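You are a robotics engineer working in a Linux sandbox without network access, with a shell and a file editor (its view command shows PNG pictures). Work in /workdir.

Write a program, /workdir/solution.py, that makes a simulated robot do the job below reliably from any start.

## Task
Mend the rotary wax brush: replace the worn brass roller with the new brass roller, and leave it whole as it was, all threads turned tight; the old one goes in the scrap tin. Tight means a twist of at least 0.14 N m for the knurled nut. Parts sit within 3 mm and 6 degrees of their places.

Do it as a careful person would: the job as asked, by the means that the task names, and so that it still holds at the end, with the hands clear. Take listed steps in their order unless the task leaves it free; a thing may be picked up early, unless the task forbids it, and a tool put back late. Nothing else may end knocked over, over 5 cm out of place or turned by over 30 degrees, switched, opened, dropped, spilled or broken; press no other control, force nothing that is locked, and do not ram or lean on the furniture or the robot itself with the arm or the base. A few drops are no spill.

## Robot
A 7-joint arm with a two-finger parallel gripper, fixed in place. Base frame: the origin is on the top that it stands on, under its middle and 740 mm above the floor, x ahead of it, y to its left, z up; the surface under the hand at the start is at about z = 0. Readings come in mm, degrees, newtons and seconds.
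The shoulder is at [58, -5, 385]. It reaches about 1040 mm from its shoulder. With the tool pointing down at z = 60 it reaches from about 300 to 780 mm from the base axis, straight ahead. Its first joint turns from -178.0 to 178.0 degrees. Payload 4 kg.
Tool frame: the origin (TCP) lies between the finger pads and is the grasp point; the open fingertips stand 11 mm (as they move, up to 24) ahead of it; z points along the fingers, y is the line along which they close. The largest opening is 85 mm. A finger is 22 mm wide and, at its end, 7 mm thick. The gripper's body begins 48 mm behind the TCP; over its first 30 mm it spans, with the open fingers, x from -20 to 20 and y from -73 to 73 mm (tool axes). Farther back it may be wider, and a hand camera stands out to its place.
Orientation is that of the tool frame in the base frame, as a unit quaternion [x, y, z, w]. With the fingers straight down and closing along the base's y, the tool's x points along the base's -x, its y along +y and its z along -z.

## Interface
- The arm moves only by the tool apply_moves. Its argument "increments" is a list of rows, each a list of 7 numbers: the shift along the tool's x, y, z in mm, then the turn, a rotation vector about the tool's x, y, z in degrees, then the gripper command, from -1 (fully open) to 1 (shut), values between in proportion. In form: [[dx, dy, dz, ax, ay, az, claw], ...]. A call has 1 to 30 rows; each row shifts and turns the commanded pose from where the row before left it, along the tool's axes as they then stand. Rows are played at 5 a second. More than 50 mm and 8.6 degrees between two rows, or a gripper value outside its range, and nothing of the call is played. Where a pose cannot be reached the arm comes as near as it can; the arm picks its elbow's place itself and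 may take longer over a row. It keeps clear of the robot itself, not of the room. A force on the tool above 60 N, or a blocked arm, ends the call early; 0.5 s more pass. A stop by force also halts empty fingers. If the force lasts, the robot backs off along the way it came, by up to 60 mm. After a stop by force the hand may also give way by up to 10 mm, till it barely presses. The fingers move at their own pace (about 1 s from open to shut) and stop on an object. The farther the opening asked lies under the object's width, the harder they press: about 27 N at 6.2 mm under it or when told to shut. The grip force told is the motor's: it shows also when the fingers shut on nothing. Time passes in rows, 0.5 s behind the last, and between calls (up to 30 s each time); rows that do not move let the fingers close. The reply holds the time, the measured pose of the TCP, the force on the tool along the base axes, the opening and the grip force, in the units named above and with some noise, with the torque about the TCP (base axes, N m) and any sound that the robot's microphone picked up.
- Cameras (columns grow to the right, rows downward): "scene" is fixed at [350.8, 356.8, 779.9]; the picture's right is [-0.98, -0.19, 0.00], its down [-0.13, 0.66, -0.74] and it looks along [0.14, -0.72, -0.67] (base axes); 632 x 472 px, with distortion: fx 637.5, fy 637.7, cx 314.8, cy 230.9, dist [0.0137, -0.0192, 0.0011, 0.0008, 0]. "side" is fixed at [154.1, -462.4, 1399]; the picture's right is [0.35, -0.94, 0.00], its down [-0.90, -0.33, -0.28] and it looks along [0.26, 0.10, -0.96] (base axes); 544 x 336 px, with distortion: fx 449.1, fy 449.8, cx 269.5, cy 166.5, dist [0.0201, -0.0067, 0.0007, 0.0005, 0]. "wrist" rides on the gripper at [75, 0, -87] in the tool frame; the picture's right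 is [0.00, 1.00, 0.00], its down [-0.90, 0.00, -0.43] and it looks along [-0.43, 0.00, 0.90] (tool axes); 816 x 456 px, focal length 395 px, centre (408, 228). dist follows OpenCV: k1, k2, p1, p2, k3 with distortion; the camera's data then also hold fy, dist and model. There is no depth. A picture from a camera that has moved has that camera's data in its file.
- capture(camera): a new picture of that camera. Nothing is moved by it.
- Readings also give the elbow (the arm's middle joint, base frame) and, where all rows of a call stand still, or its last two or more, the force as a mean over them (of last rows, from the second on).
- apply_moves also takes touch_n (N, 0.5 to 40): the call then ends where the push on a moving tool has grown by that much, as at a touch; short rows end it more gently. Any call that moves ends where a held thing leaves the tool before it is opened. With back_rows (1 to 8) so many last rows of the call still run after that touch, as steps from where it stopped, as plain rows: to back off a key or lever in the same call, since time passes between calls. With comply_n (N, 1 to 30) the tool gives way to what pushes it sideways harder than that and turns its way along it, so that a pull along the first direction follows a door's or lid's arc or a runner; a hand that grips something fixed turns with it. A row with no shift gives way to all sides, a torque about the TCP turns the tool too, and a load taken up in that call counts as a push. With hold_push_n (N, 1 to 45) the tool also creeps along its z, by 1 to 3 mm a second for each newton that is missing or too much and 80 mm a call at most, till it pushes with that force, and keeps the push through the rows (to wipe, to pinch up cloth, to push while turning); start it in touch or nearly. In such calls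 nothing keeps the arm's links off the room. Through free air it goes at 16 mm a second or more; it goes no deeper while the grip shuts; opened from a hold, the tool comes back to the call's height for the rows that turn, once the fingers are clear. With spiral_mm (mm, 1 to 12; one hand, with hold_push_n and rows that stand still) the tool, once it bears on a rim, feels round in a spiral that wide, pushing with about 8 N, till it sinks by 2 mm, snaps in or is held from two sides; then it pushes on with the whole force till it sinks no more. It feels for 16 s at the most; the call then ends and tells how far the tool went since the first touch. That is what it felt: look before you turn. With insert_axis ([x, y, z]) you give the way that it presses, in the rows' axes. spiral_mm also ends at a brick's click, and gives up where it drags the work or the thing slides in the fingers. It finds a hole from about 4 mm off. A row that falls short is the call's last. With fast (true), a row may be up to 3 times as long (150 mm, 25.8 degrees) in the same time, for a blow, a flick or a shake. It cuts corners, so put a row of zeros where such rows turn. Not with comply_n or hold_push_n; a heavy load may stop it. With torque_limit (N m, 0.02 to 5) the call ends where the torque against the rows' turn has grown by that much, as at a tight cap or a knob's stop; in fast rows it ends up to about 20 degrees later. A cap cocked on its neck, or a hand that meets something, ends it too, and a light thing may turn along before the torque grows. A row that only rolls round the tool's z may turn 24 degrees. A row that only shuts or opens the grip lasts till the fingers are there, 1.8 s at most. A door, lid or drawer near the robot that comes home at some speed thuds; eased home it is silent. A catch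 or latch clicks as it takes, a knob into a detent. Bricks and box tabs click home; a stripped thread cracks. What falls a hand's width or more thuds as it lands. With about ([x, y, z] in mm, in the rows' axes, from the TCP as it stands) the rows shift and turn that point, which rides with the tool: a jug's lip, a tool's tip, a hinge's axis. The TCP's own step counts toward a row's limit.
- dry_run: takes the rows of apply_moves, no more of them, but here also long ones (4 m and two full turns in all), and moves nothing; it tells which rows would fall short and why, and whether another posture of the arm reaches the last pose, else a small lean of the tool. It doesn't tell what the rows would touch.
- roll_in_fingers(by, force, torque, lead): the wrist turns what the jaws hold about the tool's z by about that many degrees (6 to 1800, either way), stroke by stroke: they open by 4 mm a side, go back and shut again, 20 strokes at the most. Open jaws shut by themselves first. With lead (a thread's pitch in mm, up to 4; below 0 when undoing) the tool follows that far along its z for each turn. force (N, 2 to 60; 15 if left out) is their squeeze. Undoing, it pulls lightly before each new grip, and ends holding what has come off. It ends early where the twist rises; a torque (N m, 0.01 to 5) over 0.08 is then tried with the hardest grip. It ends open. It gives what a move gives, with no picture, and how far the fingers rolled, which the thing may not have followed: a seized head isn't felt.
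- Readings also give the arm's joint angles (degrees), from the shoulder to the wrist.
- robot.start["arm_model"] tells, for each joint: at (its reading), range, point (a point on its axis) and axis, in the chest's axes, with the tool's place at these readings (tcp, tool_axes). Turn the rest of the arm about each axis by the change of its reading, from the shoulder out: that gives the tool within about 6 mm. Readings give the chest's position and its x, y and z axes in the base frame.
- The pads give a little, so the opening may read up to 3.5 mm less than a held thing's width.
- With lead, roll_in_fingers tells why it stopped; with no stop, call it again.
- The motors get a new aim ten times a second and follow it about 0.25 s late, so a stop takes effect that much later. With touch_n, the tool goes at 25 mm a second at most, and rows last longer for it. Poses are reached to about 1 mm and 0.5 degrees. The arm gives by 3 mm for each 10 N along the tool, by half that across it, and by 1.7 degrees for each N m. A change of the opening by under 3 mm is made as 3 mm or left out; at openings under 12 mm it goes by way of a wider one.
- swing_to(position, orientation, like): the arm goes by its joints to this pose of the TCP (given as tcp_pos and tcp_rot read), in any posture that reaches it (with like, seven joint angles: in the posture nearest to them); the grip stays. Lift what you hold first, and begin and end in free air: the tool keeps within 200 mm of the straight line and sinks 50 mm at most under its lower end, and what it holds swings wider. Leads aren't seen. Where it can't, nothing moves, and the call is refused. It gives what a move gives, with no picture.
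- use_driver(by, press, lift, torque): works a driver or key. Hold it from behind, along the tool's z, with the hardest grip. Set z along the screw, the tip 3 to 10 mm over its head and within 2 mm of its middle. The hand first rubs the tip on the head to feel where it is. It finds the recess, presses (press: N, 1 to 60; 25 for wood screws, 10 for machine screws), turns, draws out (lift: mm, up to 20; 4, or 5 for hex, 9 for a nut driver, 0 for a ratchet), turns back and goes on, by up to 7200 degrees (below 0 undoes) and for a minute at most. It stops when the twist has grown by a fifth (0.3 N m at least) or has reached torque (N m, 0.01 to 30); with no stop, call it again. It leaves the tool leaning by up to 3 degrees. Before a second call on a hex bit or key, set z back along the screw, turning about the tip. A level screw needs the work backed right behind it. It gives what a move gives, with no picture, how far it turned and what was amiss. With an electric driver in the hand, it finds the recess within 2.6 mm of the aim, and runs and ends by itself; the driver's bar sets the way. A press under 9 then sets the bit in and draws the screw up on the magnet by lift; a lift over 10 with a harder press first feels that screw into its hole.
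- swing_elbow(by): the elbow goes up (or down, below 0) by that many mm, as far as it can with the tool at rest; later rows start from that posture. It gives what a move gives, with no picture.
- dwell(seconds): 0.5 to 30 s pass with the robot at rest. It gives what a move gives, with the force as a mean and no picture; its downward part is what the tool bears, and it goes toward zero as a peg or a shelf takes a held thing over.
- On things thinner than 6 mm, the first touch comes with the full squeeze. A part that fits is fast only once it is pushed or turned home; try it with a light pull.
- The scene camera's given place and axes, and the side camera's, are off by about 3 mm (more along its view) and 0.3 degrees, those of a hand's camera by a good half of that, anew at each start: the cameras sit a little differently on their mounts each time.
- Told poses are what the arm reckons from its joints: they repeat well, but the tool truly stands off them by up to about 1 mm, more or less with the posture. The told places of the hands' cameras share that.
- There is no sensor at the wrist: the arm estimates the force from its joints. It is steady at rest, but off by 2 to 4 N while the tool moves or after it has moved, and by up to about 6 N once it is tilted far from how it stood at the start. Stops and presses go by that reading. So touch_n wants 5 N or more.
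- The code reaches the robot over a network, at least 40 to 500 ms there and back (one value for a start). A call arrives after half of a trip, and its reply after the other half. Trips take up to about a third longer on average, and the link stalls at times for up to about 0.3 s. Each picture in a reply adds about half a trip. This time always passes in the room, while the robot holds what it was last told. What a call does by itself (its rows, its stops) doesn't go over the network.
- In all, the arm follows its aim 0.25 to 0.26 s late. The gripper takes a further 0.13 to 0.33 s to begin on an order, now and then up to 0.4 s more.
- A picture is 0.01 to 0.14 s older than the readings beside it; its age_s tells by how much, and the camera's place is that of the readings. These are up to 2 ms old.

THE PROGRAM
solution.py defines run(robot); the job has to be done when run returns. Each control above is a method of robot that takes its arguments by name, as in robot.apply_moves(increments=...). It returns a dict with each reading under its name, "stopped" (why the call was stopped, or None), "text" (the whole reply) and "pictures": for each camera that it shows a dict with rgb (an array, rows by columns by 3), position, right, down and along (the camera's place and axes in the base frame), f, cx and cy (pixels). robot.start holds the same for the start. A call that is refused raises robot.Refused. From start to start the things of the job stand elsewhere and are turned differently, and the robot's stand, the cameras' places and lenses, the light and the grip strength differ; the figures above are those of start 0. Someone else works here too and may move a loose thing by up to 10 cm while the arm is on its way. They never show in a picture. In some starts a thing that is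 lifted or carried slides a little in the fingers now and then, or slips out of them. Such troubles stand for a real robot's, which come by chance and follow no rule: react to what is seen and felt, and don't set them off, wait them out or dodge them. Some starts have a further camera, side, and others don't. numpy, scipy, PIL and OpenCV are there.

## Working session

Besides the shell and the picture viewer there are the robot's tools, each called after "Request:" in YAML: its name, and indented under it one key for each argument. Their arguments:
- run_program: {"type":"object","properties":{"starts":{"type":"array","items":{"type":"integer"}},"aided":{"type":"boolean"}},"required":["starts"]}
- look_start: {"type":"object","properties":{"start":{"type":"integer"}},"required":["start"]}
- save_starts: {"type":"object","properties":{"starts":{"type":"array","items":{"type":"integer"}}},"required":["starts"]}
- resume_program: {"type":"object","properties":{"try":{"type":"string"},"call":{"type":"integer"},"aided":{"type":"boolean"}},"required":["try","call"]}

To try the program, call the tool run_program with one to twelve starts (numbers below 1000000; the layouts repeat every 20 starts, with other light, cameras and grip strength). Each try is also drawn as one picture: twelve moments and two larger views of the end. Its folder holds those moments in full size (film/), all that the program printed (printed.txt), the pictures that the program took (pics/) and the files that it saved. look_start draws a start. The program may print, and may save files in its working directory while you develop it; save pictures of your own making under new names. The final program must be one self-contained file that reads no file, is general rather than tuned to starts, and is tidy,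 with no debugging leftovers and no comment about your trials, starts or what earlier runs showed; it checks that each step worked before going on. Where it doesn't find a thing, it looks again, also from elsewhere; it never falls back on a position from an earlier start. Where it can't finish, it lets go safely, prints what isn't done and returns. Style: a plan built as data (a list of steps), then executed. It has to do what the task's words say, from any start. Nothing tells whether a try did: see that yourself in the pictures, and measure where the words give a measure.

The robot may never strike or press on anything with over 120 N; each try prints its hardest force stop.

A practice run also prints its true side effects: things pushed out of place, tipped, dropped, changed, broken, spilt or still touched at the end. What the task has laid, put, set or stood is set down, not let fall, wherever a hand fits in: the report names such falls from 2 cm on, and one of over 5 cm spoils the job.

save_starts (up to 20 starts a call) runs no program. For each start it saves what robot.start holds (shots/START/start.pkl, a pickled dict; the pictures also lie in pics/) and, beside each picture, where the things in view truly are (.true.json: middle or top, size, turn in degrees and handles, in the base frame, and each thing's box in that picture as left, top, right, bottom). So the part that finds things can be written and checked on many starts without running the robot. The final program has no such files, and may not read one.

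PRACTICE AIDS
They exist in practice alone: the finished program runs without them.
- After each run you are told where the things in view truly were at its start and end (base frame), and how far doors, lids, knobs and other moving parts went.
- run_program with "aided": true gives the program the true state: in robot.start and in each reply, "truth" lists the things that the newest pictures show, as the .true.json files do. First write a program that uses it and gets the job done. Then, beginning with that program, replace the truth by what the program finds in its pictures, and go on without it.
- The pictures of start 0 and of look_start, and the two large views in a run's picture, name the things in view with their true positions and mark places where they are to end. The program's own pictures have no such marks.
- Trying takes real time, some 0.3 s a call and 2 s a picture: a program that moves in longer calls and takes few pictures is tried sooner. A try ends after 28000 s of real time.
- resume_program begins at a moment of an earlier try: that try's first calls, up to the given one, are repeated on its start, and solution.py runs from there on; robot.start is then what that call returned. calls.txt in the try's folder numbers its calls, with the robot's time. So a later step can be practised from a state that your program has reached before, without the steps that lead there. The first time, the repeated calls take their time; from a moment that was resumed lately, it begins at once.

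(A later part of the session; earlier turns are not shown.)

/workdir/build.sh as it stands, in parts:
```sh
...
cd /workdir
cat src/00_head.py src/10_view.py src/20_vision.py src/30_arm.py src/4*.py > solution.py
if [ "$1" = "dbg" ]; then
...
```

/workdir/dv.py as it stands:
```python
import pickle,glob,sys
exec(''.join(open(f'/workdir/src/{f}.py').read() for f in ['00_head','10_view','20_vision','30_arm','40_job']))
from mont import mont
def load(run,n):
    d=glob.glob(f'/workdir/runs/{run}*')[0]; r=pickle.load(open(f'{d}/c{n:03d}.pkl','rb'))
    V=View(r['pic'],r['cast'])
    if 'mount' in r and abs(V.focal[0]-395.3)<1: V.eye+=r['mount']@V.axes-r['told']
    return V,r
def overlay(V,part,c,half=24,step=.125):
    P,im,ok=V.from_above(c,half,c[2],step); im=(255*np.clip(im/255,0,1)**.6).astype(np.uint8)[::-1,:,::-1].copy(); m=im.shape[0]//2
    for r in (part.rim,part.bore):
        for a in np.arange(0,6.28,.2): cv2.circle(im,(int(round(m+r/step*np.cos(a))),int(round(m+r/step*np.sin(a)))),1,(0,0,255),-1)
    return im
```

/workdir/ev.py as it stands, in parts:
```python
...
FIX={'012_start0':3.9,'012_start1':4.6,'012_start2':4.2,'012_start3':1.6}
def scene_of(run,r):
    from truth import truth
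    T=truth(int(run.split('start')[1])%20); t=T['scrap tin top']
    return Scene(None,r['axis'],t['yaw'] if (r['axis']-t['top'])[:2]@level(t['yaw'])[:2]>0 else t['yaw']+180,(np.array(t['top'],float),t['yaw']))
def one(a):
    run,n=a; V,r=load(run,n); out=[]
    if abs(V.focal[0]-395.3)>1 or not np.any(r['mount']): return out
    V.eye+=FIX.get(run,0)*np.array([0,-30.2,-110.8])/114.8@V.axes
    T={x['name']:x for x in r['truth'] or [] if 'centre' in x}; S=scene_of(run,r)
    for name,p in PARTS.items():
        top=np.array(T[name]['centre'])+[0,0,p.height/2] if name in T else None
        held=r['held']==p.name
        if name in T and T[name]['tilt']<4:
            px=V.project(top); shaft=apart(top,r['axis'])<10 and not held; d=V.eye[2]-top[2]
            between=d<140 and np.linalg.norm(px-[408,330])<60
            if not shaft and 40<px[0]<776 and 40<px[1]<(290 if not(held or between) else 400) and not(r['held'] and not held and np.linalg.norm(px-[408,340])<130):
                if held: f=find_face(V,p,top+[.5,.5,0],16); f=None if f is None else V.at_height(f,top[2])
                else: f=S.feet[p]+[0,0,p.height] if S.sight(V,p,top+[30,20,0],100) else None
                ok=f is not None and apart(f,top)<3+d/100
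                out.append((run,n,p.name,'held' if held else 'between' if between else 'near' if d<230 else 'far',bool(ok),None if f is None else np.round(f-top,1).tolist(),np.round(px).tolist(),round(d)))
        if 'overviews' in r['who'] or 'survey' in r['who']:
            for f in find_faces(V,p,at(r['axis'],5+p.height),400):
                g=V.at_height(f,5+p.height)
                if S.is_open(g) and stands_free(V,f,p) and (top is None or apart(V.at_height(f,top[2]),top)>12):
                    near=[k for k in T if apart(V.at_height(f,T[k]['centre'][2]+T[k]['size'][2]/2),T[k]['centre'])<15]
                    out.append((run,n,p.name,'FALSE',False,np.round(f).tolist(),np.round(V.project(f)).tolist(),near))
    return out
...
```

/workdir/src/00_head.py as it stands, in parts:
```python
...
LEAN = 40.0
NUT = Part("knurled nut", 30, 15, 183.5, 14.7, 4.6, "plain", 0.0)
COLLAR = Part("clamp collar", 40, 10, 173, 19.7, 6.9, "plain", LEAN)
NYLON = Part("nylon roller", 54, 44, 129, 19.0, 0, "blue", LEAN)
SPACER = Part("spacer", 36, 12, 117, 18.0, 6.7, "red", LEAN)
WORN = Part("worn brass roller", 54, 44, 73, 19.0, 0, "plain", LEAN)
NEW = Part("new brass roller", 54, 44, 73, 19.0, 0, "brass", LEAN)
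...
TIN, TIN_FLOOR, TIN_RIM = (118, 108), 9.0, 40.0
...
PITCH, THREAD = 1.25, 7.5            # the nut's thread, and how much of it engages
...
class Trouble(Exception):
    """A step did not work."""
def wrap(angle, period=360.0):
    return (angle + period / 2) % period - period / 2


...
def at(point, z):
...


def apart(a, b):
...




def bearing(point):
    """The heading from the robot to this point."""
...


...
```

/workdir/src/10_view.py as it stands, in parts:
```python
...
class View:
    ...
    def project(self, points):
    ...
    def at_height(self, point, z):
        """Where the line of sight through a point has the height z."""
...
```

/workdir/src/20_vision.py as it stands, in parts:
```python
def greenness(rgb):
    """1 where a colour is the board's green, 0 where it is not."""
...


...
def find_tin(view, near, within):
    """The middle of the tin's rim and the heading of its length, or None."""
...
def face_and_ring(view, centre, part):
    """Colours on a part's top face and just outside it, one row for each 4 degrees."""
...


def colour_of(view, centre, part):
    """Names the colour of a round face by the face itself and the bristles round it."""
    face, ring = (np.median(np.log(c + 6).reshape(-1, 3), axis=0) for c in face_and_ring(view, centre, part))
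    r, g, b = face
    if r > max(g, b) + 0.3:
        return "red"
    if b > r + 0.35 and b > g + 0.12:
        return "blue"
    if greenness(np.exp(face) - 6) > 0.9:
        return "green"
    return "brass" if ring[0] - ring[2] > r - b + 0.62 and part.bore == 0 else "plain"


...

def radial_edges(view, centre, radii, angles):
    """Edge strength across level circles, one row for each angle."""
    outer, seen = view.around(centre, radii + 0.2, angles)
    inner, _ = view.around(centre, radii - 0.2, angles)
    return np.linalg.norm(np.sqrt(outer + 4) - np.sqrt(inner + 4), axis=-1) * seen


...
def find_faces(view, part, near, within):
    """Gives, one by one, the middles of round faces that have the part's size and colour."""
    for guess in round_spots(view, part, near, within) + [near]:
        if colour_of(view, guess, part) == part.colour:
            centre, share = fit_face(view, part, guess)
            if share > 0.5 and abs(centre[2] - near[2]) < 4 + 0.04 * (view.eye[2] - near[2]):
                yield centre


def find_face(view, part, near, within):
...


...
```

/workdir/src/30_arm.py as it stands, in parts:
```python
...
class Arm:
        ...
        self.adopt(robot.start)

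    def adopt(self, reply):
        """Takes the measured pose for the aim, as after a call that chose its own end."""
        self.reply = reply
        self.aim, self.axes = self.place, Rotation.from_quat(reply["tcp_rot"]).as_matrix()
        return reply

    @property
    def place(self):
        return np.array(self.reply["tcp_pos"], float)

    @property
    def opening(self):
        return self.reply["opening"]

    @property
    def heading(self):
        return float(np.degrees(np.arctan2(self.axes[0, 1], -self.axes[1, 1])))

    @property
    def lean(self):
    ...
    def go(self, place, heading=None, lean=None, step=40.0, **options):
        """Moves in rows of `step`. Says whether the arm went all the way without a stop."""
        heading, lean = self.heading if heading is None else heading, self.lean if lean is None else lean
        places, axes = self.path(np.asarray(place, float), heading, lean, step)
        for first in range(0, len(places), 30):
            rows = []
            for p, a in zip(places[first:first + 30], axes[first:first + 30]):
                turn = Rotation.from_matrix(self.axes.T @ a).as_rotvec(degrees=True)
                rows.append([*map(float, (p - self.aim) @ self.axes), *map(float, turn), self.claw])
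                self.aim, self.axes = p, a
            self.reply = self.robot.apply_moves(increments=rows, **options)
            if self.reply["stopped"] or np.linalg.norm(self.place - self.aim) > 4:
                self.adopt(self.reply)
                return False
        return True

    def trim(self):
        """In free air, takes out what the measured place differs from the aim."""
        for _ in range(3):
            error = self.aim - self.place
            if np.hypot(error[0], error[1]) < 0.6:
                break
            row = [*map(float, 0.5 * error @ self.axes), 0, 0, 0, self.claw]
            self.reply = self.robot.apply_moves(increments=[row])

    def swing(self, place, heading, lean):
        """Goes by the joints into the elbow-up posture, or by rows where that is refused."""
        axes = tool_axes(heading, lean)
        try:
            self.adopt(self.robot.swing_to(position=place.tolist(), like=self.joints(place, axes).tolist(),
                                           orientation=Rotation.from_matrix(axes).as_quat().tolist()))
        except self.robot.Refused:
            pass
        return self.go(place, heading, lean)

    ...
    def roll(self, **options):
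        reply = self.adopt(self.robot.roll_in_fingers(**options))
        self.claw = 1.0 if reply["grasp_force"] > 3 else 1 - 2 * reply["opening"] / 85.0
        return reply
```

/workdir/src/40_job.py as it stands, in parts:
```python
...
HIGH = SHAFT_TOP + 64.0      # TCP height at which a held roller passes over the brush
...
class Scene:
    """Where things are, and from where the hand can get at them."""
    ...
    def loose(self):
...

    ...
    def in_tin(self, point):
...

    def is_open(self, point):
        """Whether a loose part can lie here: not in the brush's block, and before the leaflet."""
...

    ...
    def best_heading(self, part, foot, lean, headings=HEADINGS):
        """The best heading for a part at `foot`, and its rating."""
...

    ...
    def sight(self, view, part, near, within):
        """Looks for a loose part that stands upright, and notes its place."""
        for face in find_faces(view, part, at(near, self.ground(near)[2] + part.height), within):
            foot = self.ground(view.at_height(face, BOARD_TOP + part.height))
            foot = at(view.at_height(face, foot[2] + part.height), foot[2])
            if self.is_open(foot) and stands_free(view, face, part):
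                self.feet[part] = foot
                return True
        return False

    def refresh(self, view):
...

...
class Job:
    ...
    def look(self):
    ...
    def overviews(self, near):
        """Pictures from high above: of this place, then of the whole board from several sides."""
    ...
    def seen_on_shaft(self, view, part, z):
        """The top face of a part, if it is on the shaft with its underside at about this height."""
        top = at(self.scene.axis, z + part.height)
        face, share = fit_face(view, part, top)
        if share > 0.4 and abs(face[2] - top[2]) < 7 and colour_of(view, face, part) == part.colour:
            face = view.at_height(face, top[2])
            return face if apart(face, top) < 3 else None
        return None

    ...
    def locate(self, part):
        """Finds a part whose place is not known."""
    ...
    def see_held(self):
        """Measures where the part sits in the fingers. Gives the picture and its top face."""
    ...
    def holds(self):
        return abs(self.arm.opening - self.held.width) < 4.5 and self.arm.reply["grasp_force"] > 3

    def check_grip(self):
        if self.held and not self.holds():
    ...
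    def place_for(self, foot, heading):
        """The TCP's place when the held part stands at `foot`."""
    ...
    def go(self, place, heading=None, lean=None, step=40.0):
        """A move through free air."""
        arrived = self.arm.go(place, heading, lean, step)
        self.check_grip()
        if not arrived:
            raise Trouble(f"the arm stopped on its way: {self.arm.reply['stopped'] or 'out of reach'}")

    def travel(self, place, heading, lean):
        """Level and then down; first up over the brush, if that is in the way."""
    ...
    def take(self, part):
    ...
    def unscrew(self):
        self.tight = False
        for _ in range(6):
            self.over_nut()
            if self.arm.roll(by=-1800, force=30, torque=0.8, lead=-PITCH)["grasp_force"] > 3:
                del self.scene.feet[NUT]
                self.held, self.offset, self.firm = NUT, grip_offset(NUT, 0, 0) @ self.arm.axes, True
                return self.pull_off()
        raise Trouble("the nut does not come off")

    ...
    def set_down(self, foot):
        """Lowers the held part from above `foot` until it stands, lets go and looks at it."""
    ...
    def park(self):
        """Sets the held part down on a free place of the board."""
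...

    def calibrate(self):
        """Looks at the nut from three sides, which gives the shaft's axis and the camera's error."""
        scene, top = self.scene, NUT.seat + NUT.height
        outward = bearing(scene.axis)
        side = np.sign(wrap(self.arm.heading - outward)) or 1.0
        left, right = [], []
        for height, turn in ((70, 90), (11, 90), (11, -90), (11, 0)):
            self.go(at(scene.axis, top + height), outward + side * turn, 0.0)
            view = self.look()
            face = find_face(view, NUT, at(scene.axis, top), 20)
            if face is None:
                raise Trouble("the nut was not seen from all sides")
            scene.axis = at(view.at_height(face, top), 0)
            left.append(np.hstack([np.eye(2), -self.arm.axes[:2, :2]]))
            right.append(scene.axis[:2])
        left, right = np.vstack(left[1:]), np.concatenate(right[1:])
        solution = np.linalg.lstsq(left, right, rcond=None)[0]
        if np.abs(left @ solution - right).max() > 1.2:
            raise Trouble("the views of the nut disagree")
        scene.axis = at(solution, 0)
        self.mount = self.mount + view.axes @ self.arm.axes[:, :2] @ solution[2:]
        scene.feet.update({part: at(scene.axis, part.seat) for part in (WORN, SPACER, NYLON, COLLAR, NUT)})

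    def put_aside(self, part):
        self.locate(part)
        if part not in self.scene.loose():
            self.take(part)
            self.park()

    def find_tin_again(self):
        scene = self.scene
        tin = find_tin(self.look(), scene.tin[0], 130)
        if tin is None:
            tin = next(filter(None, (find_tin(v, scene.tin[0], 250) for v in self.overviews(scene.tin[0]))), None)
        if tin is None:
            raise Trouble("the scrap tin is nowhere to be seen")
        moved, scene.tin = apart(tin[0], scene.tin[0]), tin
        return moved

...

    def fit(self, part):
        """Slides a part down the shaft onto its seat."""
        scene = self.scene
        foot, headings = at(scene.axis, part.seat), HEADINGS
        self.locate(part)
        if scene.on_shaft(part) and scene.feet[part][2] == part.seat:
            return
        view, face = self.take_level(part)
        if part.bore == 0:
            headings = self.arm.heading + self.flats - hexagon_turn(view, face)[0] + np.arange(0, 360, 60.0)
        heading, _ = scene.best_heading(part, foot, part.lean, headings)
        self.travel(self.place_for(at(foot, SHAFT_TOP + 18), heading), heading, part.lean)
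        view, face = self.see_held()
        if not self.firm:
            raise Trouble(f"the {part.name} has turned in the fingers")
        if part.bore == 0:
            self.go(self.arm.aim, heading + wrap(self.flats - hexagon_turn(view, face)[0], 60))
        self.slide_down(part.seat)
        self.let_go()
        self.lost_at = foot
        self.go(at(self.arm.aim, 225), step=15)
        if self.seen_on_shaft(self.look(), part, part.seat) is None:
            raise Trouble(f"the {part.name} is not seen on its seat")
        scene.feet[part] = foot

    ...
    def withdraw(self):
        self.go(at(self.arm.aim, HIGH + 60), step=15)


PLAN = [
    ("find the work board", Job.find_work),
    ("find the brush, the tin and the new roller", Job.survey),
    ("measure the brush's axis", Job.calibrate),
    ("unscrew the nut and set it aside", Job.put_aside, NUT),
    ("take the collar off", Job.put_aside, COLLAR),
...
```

```bash
cd /workdir && python3 - <<'E'
p='src/20_vision.py'; s=open(p).read()
a=s.index('def colour_of'); b=s.index('def radial_edges')
s=s[:a]+'''def has_colour(view, centre, part):
    """Whether a round face has the part's colour, and the bristles round it too."""
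    face, ring = (np.log(c + 6).reshape(-1, 3) for c in face_and_ring(view, centre, part))
    r, g, b = np.median(face, axis=0)
    red, blue = r > max(g, b) + 0.3, b > max(r + 0.35, g + 0.12)
    grey = not red and not blue and greenness(np.exp([r, g, b]) - 6) < 0.9
    yellow = np.percentile(ring[:, 1] - ring[:, 2], 80) - (g - b)
    return {"red": red, "blue": blue, "grey": grey,
            "brass": grey and yellow > 0.3, "dull": grey and yellow < 0.45}[part.colour]


def stands_free(view, centre, part):
    """Whether a face is smooth, with bristles round it for a roller and bare ground for the rest."""
    face, ring = (np.log(c + 14).mean(axis=1) for c in face_and_ring(view, centre, part))
    rough_face, rough_ring = (np.median(np.abs(c - np.roll(c, n, 0)).mean(1)) for c, n in ((face, 4), (ring, 2)))
    if rough_face > 0.04 + 14 / (view.eye[2] - centre[2]):
        return False
    if part.bore == 0:
        return rough_ring > 0.08
    return rough_ring < 0.1 and np.linalg.norm(np.median(face, axis=0) - np.median(ring, axis=0)) > 0.14


'''+s[b:]
s=s.replace("if colour_of(view, guess, part) == part.colour:","if has_colour(view, guess, part):").replace("< 4 + 0.04 * (view","< 3 + 0.07 * (view")
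open(p,'w').write(s)
p='src/00_head.py'; s=open(p).read()
s=s.replace('4.6, "plain"','4.6, "grey"').replace('6.9, "plain"','6.9, "grey"').replace('0, "plain"','0, "dull"')
open(p,'w').write(s)

p='src/30_arm.py'; s=open(p).read()
s=s.replace("np.linalg.norm(self.place - self.aim) > 4:","np.linalg.norm(self.place - self.aim) > (4 if options else 8):")
a=s.index('    def trim'); b=s.index('    def swing')
s=s[:a]+'''    def trim(self, within=0.6):
        """In free air, takes out what the measured place differs from the aim."""
        for _ in range(3):
            error = self.aim - self.place
            size = np.linalg.norm(error * [1, 1, 0.6])
            if size < within:
                break
            row = [*map(float, (0.9 if size > 1.5 else 0.5) * error @ self.axes), 0, 0, 0, self.claw]
            self.reply = self.robot.apply_moves(increments=[row])

'''+s[b:]
open(p,'w').write(s)

p='src/40_job.py'; s=open(p).read()
s=s.replace("colour_of(view, face, part) == part.colour","has_colour(view, face, part)")
s=s.replace('''            if self.is_open(foot) and stands_free(view, face, part):
''','''            taken = any(apart(foot, self.feet[other]) < 20 for other in self.loose() if other != part)
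            in_hand = self.arm.gripping and np.linalg.norm(view.project(face) - view.project(self.arm.place)) < 110
            if self.is_open(foot) and not taken and not in_hand and stands_free(view, face, part):
''')
s=s.replace('''        arrived = self.arm.go(place, heading, lean, step)
        self.check_grip()
        if not arrived:
            raise Trouble(f"the arm stopped on its way: {self.arm.reply['stopped'] or 'out of reach'}")
''','''        arrived = self.arm.go(place, heading, lean, step)
        self.check_grip()
        if not arrived:
            raise Trouble(f"the arm stopped on its way: {self.arm.reply['stopped'] or 'out of reach'}")
        self.arm.trim(1.8)
''')
s=s.replace('''self.arm.reply["grasp_force"] > 3

    def check''','''self.arm.gripping

    def check''')
s=s.replace('''            if self.arm.roll(by=-1800, force=30, torque=0.8, lead=-PITCH)["grasp_force"] > 3:
''','''            self.arm.roll(by=-1800, force=30, torque=0.8, lead=-PITCH)
            if self.arm.gripping:
''')
a=s.index('    def calibrate'); b=s.index('    def put_aside')
s=s[:a]+'''    def calibrate(self):
        """Looks at the nut from three sides, which gives the shaft's axis and the camera's error:
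        across its view from where the nut is seen, and along it from how large the nut looks."""
        scene, top = self.scene, NUT.seat + NUT.height
        outward = bearing(scene.axis)
        side = np.sign(wrap(self.arm.heading - outward)) or 1.0
        left, right, too_low = [], [], []
        for height, turn in ((70, 90), (11, 90), (11, -90), (11, 0)):
            self.go(at(scene.axis, top + height), outward + side * turn, 0.0)
            view = self.look()
            face = find_face(view, NUT, at(scene.axis, top), 20)
            if face is None:
                raise Trouble("the nut was not seen from all sides")
            scene.axis = at(view.at_height(face, top), 0)
            left.append(np.hstack([np.eye(2), -self.arm.axes[:2, :2]]))
            right.append(scene.axis[:2])
            too_low.append(top - face[2])
        left, right = np.vstack(left[1:]), np.concatenate(right[1:])
        solution = np.linalg.lstsq(left, right, rcond=None)[0]
        if np.abs(left @ solution - right).max() > 1.2:
            raise Trouble("the views of the nut disagree")
        back = (view.eye - face) / (view.eye - face)[2] * np.mean(too_low[1:])
        self.mount = self.mount + view.axes @ (self.arm.axes[:, :2] @ solution[2:] + back)
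        scene.axis = at(solution, 0)
        scene.feet.update({part: at(scene.axis, part.seat) for part in (WORN, SPACER, NYLON, COLLAR, NUT)})

'''+s[b:]
a=s.index('    def find_tin_again'); b=s.index('    def fit(')
s=s[:a]+'''    def review(self):
        """Looks from high above at the tin and all that lies about."""
        scene = self.scene
        self.park()
        for view in self.overviews(scene.tin[0]):
            tin = find_tin(view, scene.tin[0], 220)
            if tin is not None:
                scene.tin = tin
                return scene.refresh(view)
        raise Trouble("the scrap tin is nowhere to be seen")

    def scrap(self, part):
        """Stands a part in the tin."""
        scene = self.scene
        for _ in range(3):
            self.review()
            self.locate(part)
            if scene.in_tin(scene.feet[part]):
                return
            self.take(part)
            self.see_held()
            self.set_down(self.over_tin())
        raise Trouble(f"the {part.name} is not in the tin")

    def over_tin(self):
        """Brings the held part over the tin, going by where that is seen. Gives the place in it."""
        scene = self.scene
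        for _ in range(4):
            foot = at(scene.tin[0], TIN_FLOOR)
            heading, _ = scene.best_heading(self.held, foot, self.arm.lean)
            self.travel(self.place_for(at(foot, TIN_RIM + 45), heading), heading, self.arm.lean)
            tin = find_tin(self.look(), foot, 120)
            if tin is None:
                break
            scene.tin = tin
            if apart(tin[0], foot) < 12:
                return foot
        raise Trouble("the scrap tin is not where it was")

'''+s[b:]
s=s.replace('''        self.go(at(self.arm.aim, HIGH + 60), step=15)


PLAN''','''        self.go(at(self.arm.aim, max(self.arm.aim[2], HIGH + 60)), step=15)


PLAN''')
open(p,'w').write(s)
p='src/30_arm.py'; s=open(p).read()
s=s.replace('''    @property
    def heading''','''    @property
    def gripping(self):
        return self.reply["grasp_force"] > 3

    @property
    def heading''')
s=s.replace('''1.0 if reply["grasp_force"] > 3 else''','''1.0 if self.gripping else''')
open(p,'w').write(s)
p='ev.py'; s=open(p).read()
s=s.replace("    return Scene(None,","    class A: gripping=bool(r['held']); place=r['tcp']\n    return Scene(A,").replace("if 'overviews' in r['who'] or 'survey' in r['who']:","if not r['held'] and ('overviews' in r['who'] or 'survey' in r['who']):")
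s=s.replace("        top=np.array(T[name]['centre'])+[0,0,p.height/2] if","        S.feet={}\n        top=np.array(T[name]['centre'])+[0,0,p.height/2] if")
open(p,'w').write(s)
E
export OMP_NUM_THREADS=1; python3 ev.py 012
cat > t4.py <<'E'
from ev import *
for d in sorted(glob.glob('/workdir/runs/012*')):
    run=d.split('/')[-1]
    for f in sorted(glob.glob(d+'/c*.pkl')):
        n=int(f[-7:-4]); V,r=load(run,n)
        if 'tin' in r['who'] and r['tcp'][2]<200:
            V.eye+=FIX.get(run,0)*np.array([0,-30.2,-110.8])/114.8@V.axes; S=scene_of(run,r); t=find_tin(V,S.tin[0],120)
            print(run,n,r['tcp'][2],r['held'],t and (t[0]-S.tin[0],t[1]))
E
python3 t4.py
```

```text
{('FALSE', 'clamp'): '0/3', ('FALSE', 'knurled'): '0/3', ('FALSE', 'new'): '0/5', ('FALSE', 'worn'): '0/1', ('between', 'clamp'): '1/1', ('between', 'knurled'): '1/1', ('between', 'new'): '20/20', ('between', 'nylon'): '1/1', ('between', 'spacer'): '2/2', ('far', 'clamp'): '20/20', ('far', 'knurled'): '51/51', ('far', 'new'): '25/25', ('far', 'nylon'): '38/38', ('far', 'spacer'): '13/13', ('far', 'worn'): '13/14', ('held', 'clamp'): '6/6', ('held', 'knurled'): '6/6', ('held', 'new'): '40/40', ('held', 'nylon'): '6/6', ('held', 'spacer'): '8/8', ('held', 'worn'): '9/9', ('near', 'clamp'): '4/4', ('near', 'knurled'): '10/10', ('near', 'new'): '4/4', ('near', 'nylon'): '4/4', ('near', 'spacer'): '6/6', ('near', 'worn'): '5/5'}
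012_start0 122 109.6 worn brass roller None
012_start0 129 108.1 worn brass roller (array([ 0., -2., 31.]), np.float64(135.0))
012_start1 123 111.2 worn brass roller None
012_start1 130 105.8 worn brass roller (array([ 0., -2., 31.]), np.float64(90.0))
012_start1 135 99.5 None (array([ 0., -2., 31.]), np.float64(90.0))
012_start2 125 107.9 worn brass roller (array([ 0.,  0., 31.]), np.float64(135.0))
012_start3 117 104.9 worn brass roller None
012_start3 122 96.8 None (array([ 0., -2., 31.]), np.float64(135.0))
```

```bash
cd /workdir && ls && cat build.sh && cat src/00_head.py src/10_view.py src/20_vision.py
```

```text
__pycache__
build.sh
c1.py
c2.py
dv.py
e1.py
e2.py
e3.py
e4.py
ev.py
ev2.py
k1.py
k2.py
lg.py
lib.py
m.png
m_scene.png
m_wrist.png
mont.py
old_40_job.py
pics
pv.py
runs
shots
solution.py
src
start0
t1.py
t2.py
t3.py
t4.py
truth.py
v1.py
v2.py
v3.py
v4.py
#!/bin/sh
cd /workdir
cat src/00_head.py src/10_view.py src/20_vision.py src/30_arm.py src/4*.py > solution.py
if [ "$1" = "dbg" ]; then
  cat src/90_debug.py >> solution.py
  if [ -n "$2" ]; then python3 - "$2" "$3" >> solution.py <<'P'
import sys,glob,base64,pickle
b=open(glob.glob(f'runs/{sys.argv[1]}*')[0]+f'/state_{int(sys.argv[2]):03d}.pk','rb').read()
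print(f"_RESUME={base64.b64encode(b)!r}; _RESUME_N={int(sys.argv[2])}")
P
  else echo "_RESUME=None" >> solution.py; fi
fi
python3 -m py_compile solution.py
"""Replace the worn brass roller of a rotary wax brush.

The brush stands upright in a block on a green work board. Its hexagon shaft carries, from
below, the brass roller, a spacer, the nylon roller, a collar and a knurled nut. The parts
come off one by one and wait on the board, the worn roller goes into the tin, and the stack
is built up again on the new roller. The shaft is longer than the fingers, so the hand leans
for everything but the nut; the wrist camera then looks straight down on what it holds.

Lengths are in mm and angles in degrees, in the base frame unless said otherwise.
"""
from dataclasses import dataclass

import cv2
import numpy as np
from scipy.spatial.transform import Rotation


@dataclass(frozen=True)
class Part:
    name: str
    width: float
    height: float
    seat: float      # height of its underside on the brush
    rim: float       # radius of its flat top face
    bore: float      # radius of its round bore; 0 for a hexagon
    colour: str
    lean: float      # of the hand that grips it


LEAN = 40.0
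NUT = Part("knurled nut", 30, 15, 183.5, 14.7, 4.6, "grey", 0.0)
COLLAR = Part("clamp collar", 40, 10, 173, 19.7, 6.9, "grey", LEAN)
NYLON = Part("nylon roller", 54, 44, 129, 19.0, 0, "blue", LEAN)
SPACER = Part("spacer", 36, 12, 117, 18.0, 6.7, "red", LEAN)
WORN = Part("worn brass roller", 54, 44, 73, 19.0, 0, "dull", LEAN)
NEW = Part("new brass roller", 54, 44, 73, 19.0, 0, "brass", LEAN)

BOARD, BOARD_TOP = (540, 260), 5.0
TIN, TIN_FLOOR, TIN_RIM = (118, 108), 9.0, 40.0
BLOCK_HALF, BLOCK_TOP = 45.0, 53.0
SHAFT_TOP, HEX_TOP = 198.0, 176.0
PITCH, THREAD = 1.25, 7.5            # the nut's thread, and how much of it engages
TWISTS = (0.3, 0.24, 0.19)           # N m, asked for in turn; tight is 0.14
UP = np.array([0.0, 0.0, 1.0])


class Trouble(Exception):
    """A step did not work."""


def wrap(angle, period=360.0):
    return (angle + period / 2) % period - period / 2


def level(angle):
    """The level unit vector at this heading."""
    return np.array([np.cos(np.radians(angle)), np.sin(np.radians(angle)), 0.0])


def at(point, z):
    return np.array([point[0], point[1], z], float)


def apart(a, b):
    return float(np.hypot(a[0] - b[0], a[1] - b[1]))




def bearing(point):
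    """The heading from the robot to this point."""
    return float(np.degrees(np.arctan2(point[1], point[0])))


def within_box(point, middle, heading, size):
    offset = at(point, 0) - at(middle, 0)
    return abs(offset @ level(heading)) < size[0] / 2 and abs(offset @ level(heading + 90)) < size[1] / 2
# ---------------------------------------------------------------- pictures

class View:
    """One picture with its camera. `cast` is the camera's tint; with none given, the
    picture's light surfaces count as grey."""

    def __init__(self, pic, cast=None):
        rgb = np.asarray(pic["rgb"], np.float32)
        if cast is None:
            pixels = rgb[::4, ::4].reshape(-1, 3)
            pixels = pixels[pixels.max(axis=1) <= max(250, np.median(pixels.max(axis=1)))]
            light = pixels.sum(axis=1)
            cast = np.median(pixels[light >= np.percentile(light, 80)], axis=0) + 1
            cast = cast / cast.mean()
        self.rgb, self.cast = rgb / cast, cast
        self.eye = np.asarray(pic["position"], float)
        self.axes = np.array([pic["right"], pic["down"], pic["along"]], float)
        self.focal = np.array([pic["f"], pic.get("fy", pic["f"])], float)
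        self.middle = np.array([pic["cx"], pic["cy"]], float) - 0.5
        self.dist = np.asarray(pic.get("dist", np.zeros(5)), float)

    def project(self, points):
        cam = (np.asarray(points, float) - self.eye) @ self.axes.T
        depth = np.maximum(cam[..., 2], 1e-3)
        x, y = np.clip(cam[..., 0] / depth, -2, 2), np.clip(cam[..., 1] / depth, -2, 2)
        k1, k2, p1, p2, k3 = self.dist
        r2 = x * x + y * y
        gain = np.maximum(1 + r2 * (k1 + r2 * (k2 + r2 * k3)), 0.7)
        u = x * gain + 2 * p1 * x * y + p2 * (r2 + 2 * x * x)
        v = y * gain + p1 * (r2 + 2 * y * y) + 2 * p2 * x * y
        return np.stack([u, v], -1) * self.focal + self.middle

    def sample(self, points):
        """Colours at a 2-D array of points, and whether each lies in the picture."""
        px = self.project(points).astype(np.float32)
        rows, cols = self.rgb.shape[:2]
        seen = (px[..., 0] > 1) & (px[..., 0] < cols - 2) & (px[..., 1] > 1) & (px[..., 1] < rows - 2)
        return cv2.remap(self.rgb, px, None, cv2.INTER_LINEAR, borderMode=cv2.BORDER_REPLICATE), seen

    def from_above(self, centre, half, z, step):
        """The level plane at height z as a map: its points, colours and what is seen."""
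        span = np.arange(-half, half + step / 2, step)
        x, y = np.meshgrid(centre[0] + span, centre[1] + span)
        points = np.stack([x, y, np.full_like(x, z)], -1)
        return (points, *self.sample(points))

    def around(self, centre, radii, angles):
        """Colours on level circles, one row for each angle."""
        spokes = np.stack([np.cos(angles), np.sin(angles), 0 * angles], -1)
        return self.sample(centre + spokes[:, None, :] * np.asarray(radii)[..., None])

    def at_height(self, point, z):
        """Where the line of sight through a point has the height z."""
        return self.eye + (point - self.eye) * (z - self.eye[2]) / (point[2] - self.eye[2])


def greenness(rgb):
    """1 where a colour is the board's green, 0 where it is not."""
    r, g, b = np.moveaxis(np.log(rgb + 6.0), -1, 0)
    return np.clip((g - r - 0.09) / 0.08, 0, 1) * np.clip((g - b + 0.03) / 0.05, 0, 1)


def edge_field(rgb, seen):
    """Edges as complex numbers: strength from 0 to 1, at twice the angle of their normal."""
    tone = cv2.GaussianBlur(np.log(rgb + 12.0), (0, 0), 0.8)
    slope = cv2.Sobel(tone, -1, 1, 0, scale=0.125) + 1j * cv2.Sobel(tone, -1, 0, 1, scale=0.125)
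    field = (slope * slope).mean(-1)
    inside = cv2.erode(seen.astype(np.uint8), np.ones((5, 5), np.uint8))
    return inside * field / (np.abs(field) + 0.03 ** 2)


def correlate(image, kernel):
    return cv2.filter2D(image.astype(np.float32), -1, kernel.astype(np.float32),
                        borderType=cv2.BORDER_CONSTANT)


def follows(field, outline):
    """How well the edges round each place follow an outline, given like an edge field."""
    outline = outline / np.abs(outline).sum()
    return correlate(field.real, outline.real) + correlate(field.imag, outline.imag)


def patch(half, step):
    """Offsets from a kernel's middle, as complex numbers."""
    span = np.arange(-np.ceil(half / step), np.ceil(half / step) + 1) * step
    return span[None, :] + 1j * span[:, None]


def find_board(views):
    """The middle of the green board and the heading of its length, or None."""
    step, green = 6.0, 0.0
    for view in views:
        points, rgb, seen = view.from_above((0, 0), 1020, BOARD_TOP, step)
        green = np.maximum(green, greenness(rgb) * seen)
    offsets, best = patch(340, step), (0.0, None, None)
    for heading in np.arange(0, 180, 1.5):
        turned = offsets * np.exp(-1j * np.radians(heading))
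        outside = np.maximum(np.abs(turned.real) - BOARD[0] / 2, np.abs(turned.imag) - BOARD[1] / 2)
        kernel = np.where(outside < 0, 1.0, -1.0 * (outside < 30))
        score = correlate(green, kernel / (outside < 0).sum())
        if score.max() > best[0]:
            best = (score.max(), points[np.unravel_index(score.argmax(), score.shape)], heading)
    return best[1:] if best[0] > 0.55 else None


def find_tin(view, near, within):
    """The middle of the tin's rim and the heading of its length, or None."""
    step = 2.0
    points, rgb, seen = view.from_above(near, within + 90, TIN_RIM, step)
    field, offsets, best = edge_field(rgb, seen), patch(86, step), (0.0, None, None)
    inner = (np.abs(offsets) < 42).astype(float)
    allowed = correlate(np.maximum(greenness(rgb), ~seen), inner / inner.sum()) < 0.15
    allowed &= np.linalg.norm(points - at(near, TIN_RIM), axis=-1) <= within
    for heading in np.arange(0, 180, 3.0):
        turn = np.exp(1j * np.radians(heading))
        du, dv = np.abs((offsets / turn).real) - TIN[0] / 2, np.abs((offsets / turn).imag) - TIN[1] / 2
        outline = np.exp(-(np.maximum(du, dv) / step) ** 2) * np.where(du > dv, 1, -1) * turn ** 2
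        score = follows(field, outline) * allowed
        if score.max() > best[0]:
            best = (score.max(), points[np.unravel_index(score.argmax(), score.shape)], heading)
    return best[1:] if best[0] > 0.5 else None


def face_and_ring(view, centre, part):
    """Colours on a part's top face and just outside it, one row for each 4 degrees."""
    angles = np.linspace(0, 2 * np.pi, 90, endpoint=False)
    return (view.around(centre, np.linspace(0.55, 0.85, 4) * part.rim, angles)[0],
            view.around(centre, part.rim + np.arange(2.0, 6.0), angles)[0])


def has_colour(view, centre, part):
    """Whether a round face has the part's colour, and the bristles round it too."""
    face, ring = (np.log(c + 6).reshape(-1, 3) for c in face_and_ring(view, centre, part))
    r, g, b = np.median(face, axis=0)
    red, blue = r > max(g, b) + 0.3, b > max(r + 0.35, g + 0.12)
    grey = not red and not blue and greenness(np.exp([r, g, b]) - 6) < 0.9
    yellow = np.percentile(ring[:, 1] - ring[:, 2], 80) - (g - b)
    return {"red": red, "blue": blue, "grey": grey,
            "brass": grey and yellow > 0.3, "dull": grey and yellow < 0.45}[part.colour]


def stands_free(view, centre, part):
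    """Whether a face is smooth, with bristles round it for a roller and bare ground for the rest."""
    face, ring = (np.log(c + 14).mean(axis=1) for c in face_and_ring(view, centre, part))
    rough_face, rough_ring = (np.median(np.abs(c - np.roll(c, n, 0)).mean(1)) for c, n in ((face, 4), (ring, 2)))
    if rough_face > 0.04 + 14 / (view.eye[2] - centre[2]):
        return False
    if part.bore == 0:
        return rough_ring > 0.08
    return rough_ring < 0.1 and np.linalg.norm(np.median(face, axis=0) - np.median(ring, axis=0)) > 0.14


def radial_edges(view, centre, radii, angles):
    """Edge strength across level circles, one row for each angle."""
    outer, seen = view.around(centre, radii + 0.2, angles)
    inner, _ = view.around(centre, radii - 0.2, angles)
    return np.linalg.norm(np.sqrt(outer + 4) - np.sqrt(inner + 4), axis=-1) * seen


def fit_face(view, part, centre, play=1.5):
    """Fits the circles of a part's level top face. Gives its middle, the height taken from
    how large it looks, and the share of its outline that was found."""
    angles = np.linspace(0, 2 * np.pi, 96, endpoint=False)
    circles = [r for r in (part.rim, part.bore) if r]
    model = np.vstack([np.column_stack([np.cos(angles), np.sin(angles), 0 * angles + r / part.rim])
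                       for r in circles])
    offsets, rows = np.arange(-80, 81) * 0.1, np.arange(len(model))

    def edges():
        return np.vstack([radial_edges(view, centre, np.abs(r + offsets), angles) for r in circles])

    def moved(change):
        return view.eye + (centre + at(change, 0) - view.eye) / (1 + change[2] / part.rim)

    table = edges()
    table = table / (table + 0.5 * np.median(table.max(axis=1)) + 0.1)
    span = np.linspace(-play, play, 2 * int(play / 0.25) + 1)
    trials = np.stack(np.meshgrid(span, span, np.arange(-1.25, 1.3, 0.25)), -1).reshape(-1, 3)
    columns = np.clip(np.rint(trials @ model.T / 0.1).astype(int) + 80, 0, 160)
    centre = moved(trials[table[rows, columns].sum(axis=1).argmax()])
    for window in (0.8, 0.6, 0.5):
        table = edges()
        peak = np.clip((table * np.exp(-0.5 * (offsets / window) ** 2)).argmax(axis=1), 4, 156)
        near = peak[:, None] + np.arange(-4, 5)
        mass = table[rows[:, None], near] ** 2 + 1e-9
        error, strength = (mass * offsets[near]).sum(1) / mass.sum(1), table[rows, peak]
        change = np.zeros(3)
        for _ in range(5):
            weight = strength / (strength + 0.4) / (1 + ((error - model @ change) / 0.2) ** 2) + 1e-6
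            change = np.linalg.lstsq(model * weight[:, None], error * weight, rcond=None)[0]
        centre = moved(change)
    found = (np.abs(error - model @ change) < 0.35) & (strength > 0.12)
    return centre, float(min(found.mean(), found[:len(angles)].mean() + 0.1))


def round_spots(view, part, near, within):
    """Where the part's top face may be, at the height of `near`; the likeliest first."""
    step = float(np.clip((view.eye[2] - near[2]) / 400, 0.6, 1.2))
    points, rgb, seen = view.from_above(near, within + part.rim + 5, near[2], step)
    field, offsets = edge_field(rgb, seen), patch(part.rim + 4, step)

    def ring(radius):
        return follows(field, np.exp(-(np.abs(offsets) - radius) ** 2 + 2j * np.angle(offsets)))

    score = 0.6 * np.max([ring(part.rim * scale) for scale in (0.96, 1.0, 1.04)], axis=0)
    score = (score + 0.4 * ring(part.bore or 6.3)) * (np.linalg.norm(points - near, axis=-1) <= within)
    peaks = np.argwhere((score == cv2.dilate(score, np.ones((15, 15)))) & (score > 0.3))
    return [points[p] for p in sorted(map(tuple, peaks), key=lambda peak: -score[peak])[:14]]


def find_faces(view, part, near, within):
    """Gives, one by one, the middles of round faces that have the part's size and colour."""
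    for guess in round_spots(view, part, near, within) + [near]:
        if has_colour(view, guess, part):
            centre, share = fit_face(view, part, guess)
            if share > 0.5 and abs(centre[2] - near[2]) < 3 + 0.07 * (view.eye[2] - near[2]):
                yield centre


def find_face(view, part, near, within):
    return next(find_faces(view, part, near, within), None)


def hexagon_turn(view, centre):
    """The heading of the flats of a hexagon bore, from 0 to 60, and how clear it is."""
    step = 0.15
    _, rgb, _ = view.from_above(centre, 12, centre[2], step)
    tone = cv2.GaussianBlur(np.sqrt(rgb + 4).sum(axis=-1), (0, 0), 0.35 / step)
    slope = cv2.Sobel(tone, -1, 1, 0) + 1j * cv2.Sobel(tone, -1, 0, 1)
    offsets = patch(12, step)
    weight = np.abs(slope) ** 2 * (np.abs(np.abs(offsets) - 6.5) < 2.2)
    vote = (weight * np.exp(6j * np.angle(slope))).sum() / (weight.sum() + 1e-9)
    return float(np.angle(vote, deg=True) / 6 % 60), float(abs(vote))
```

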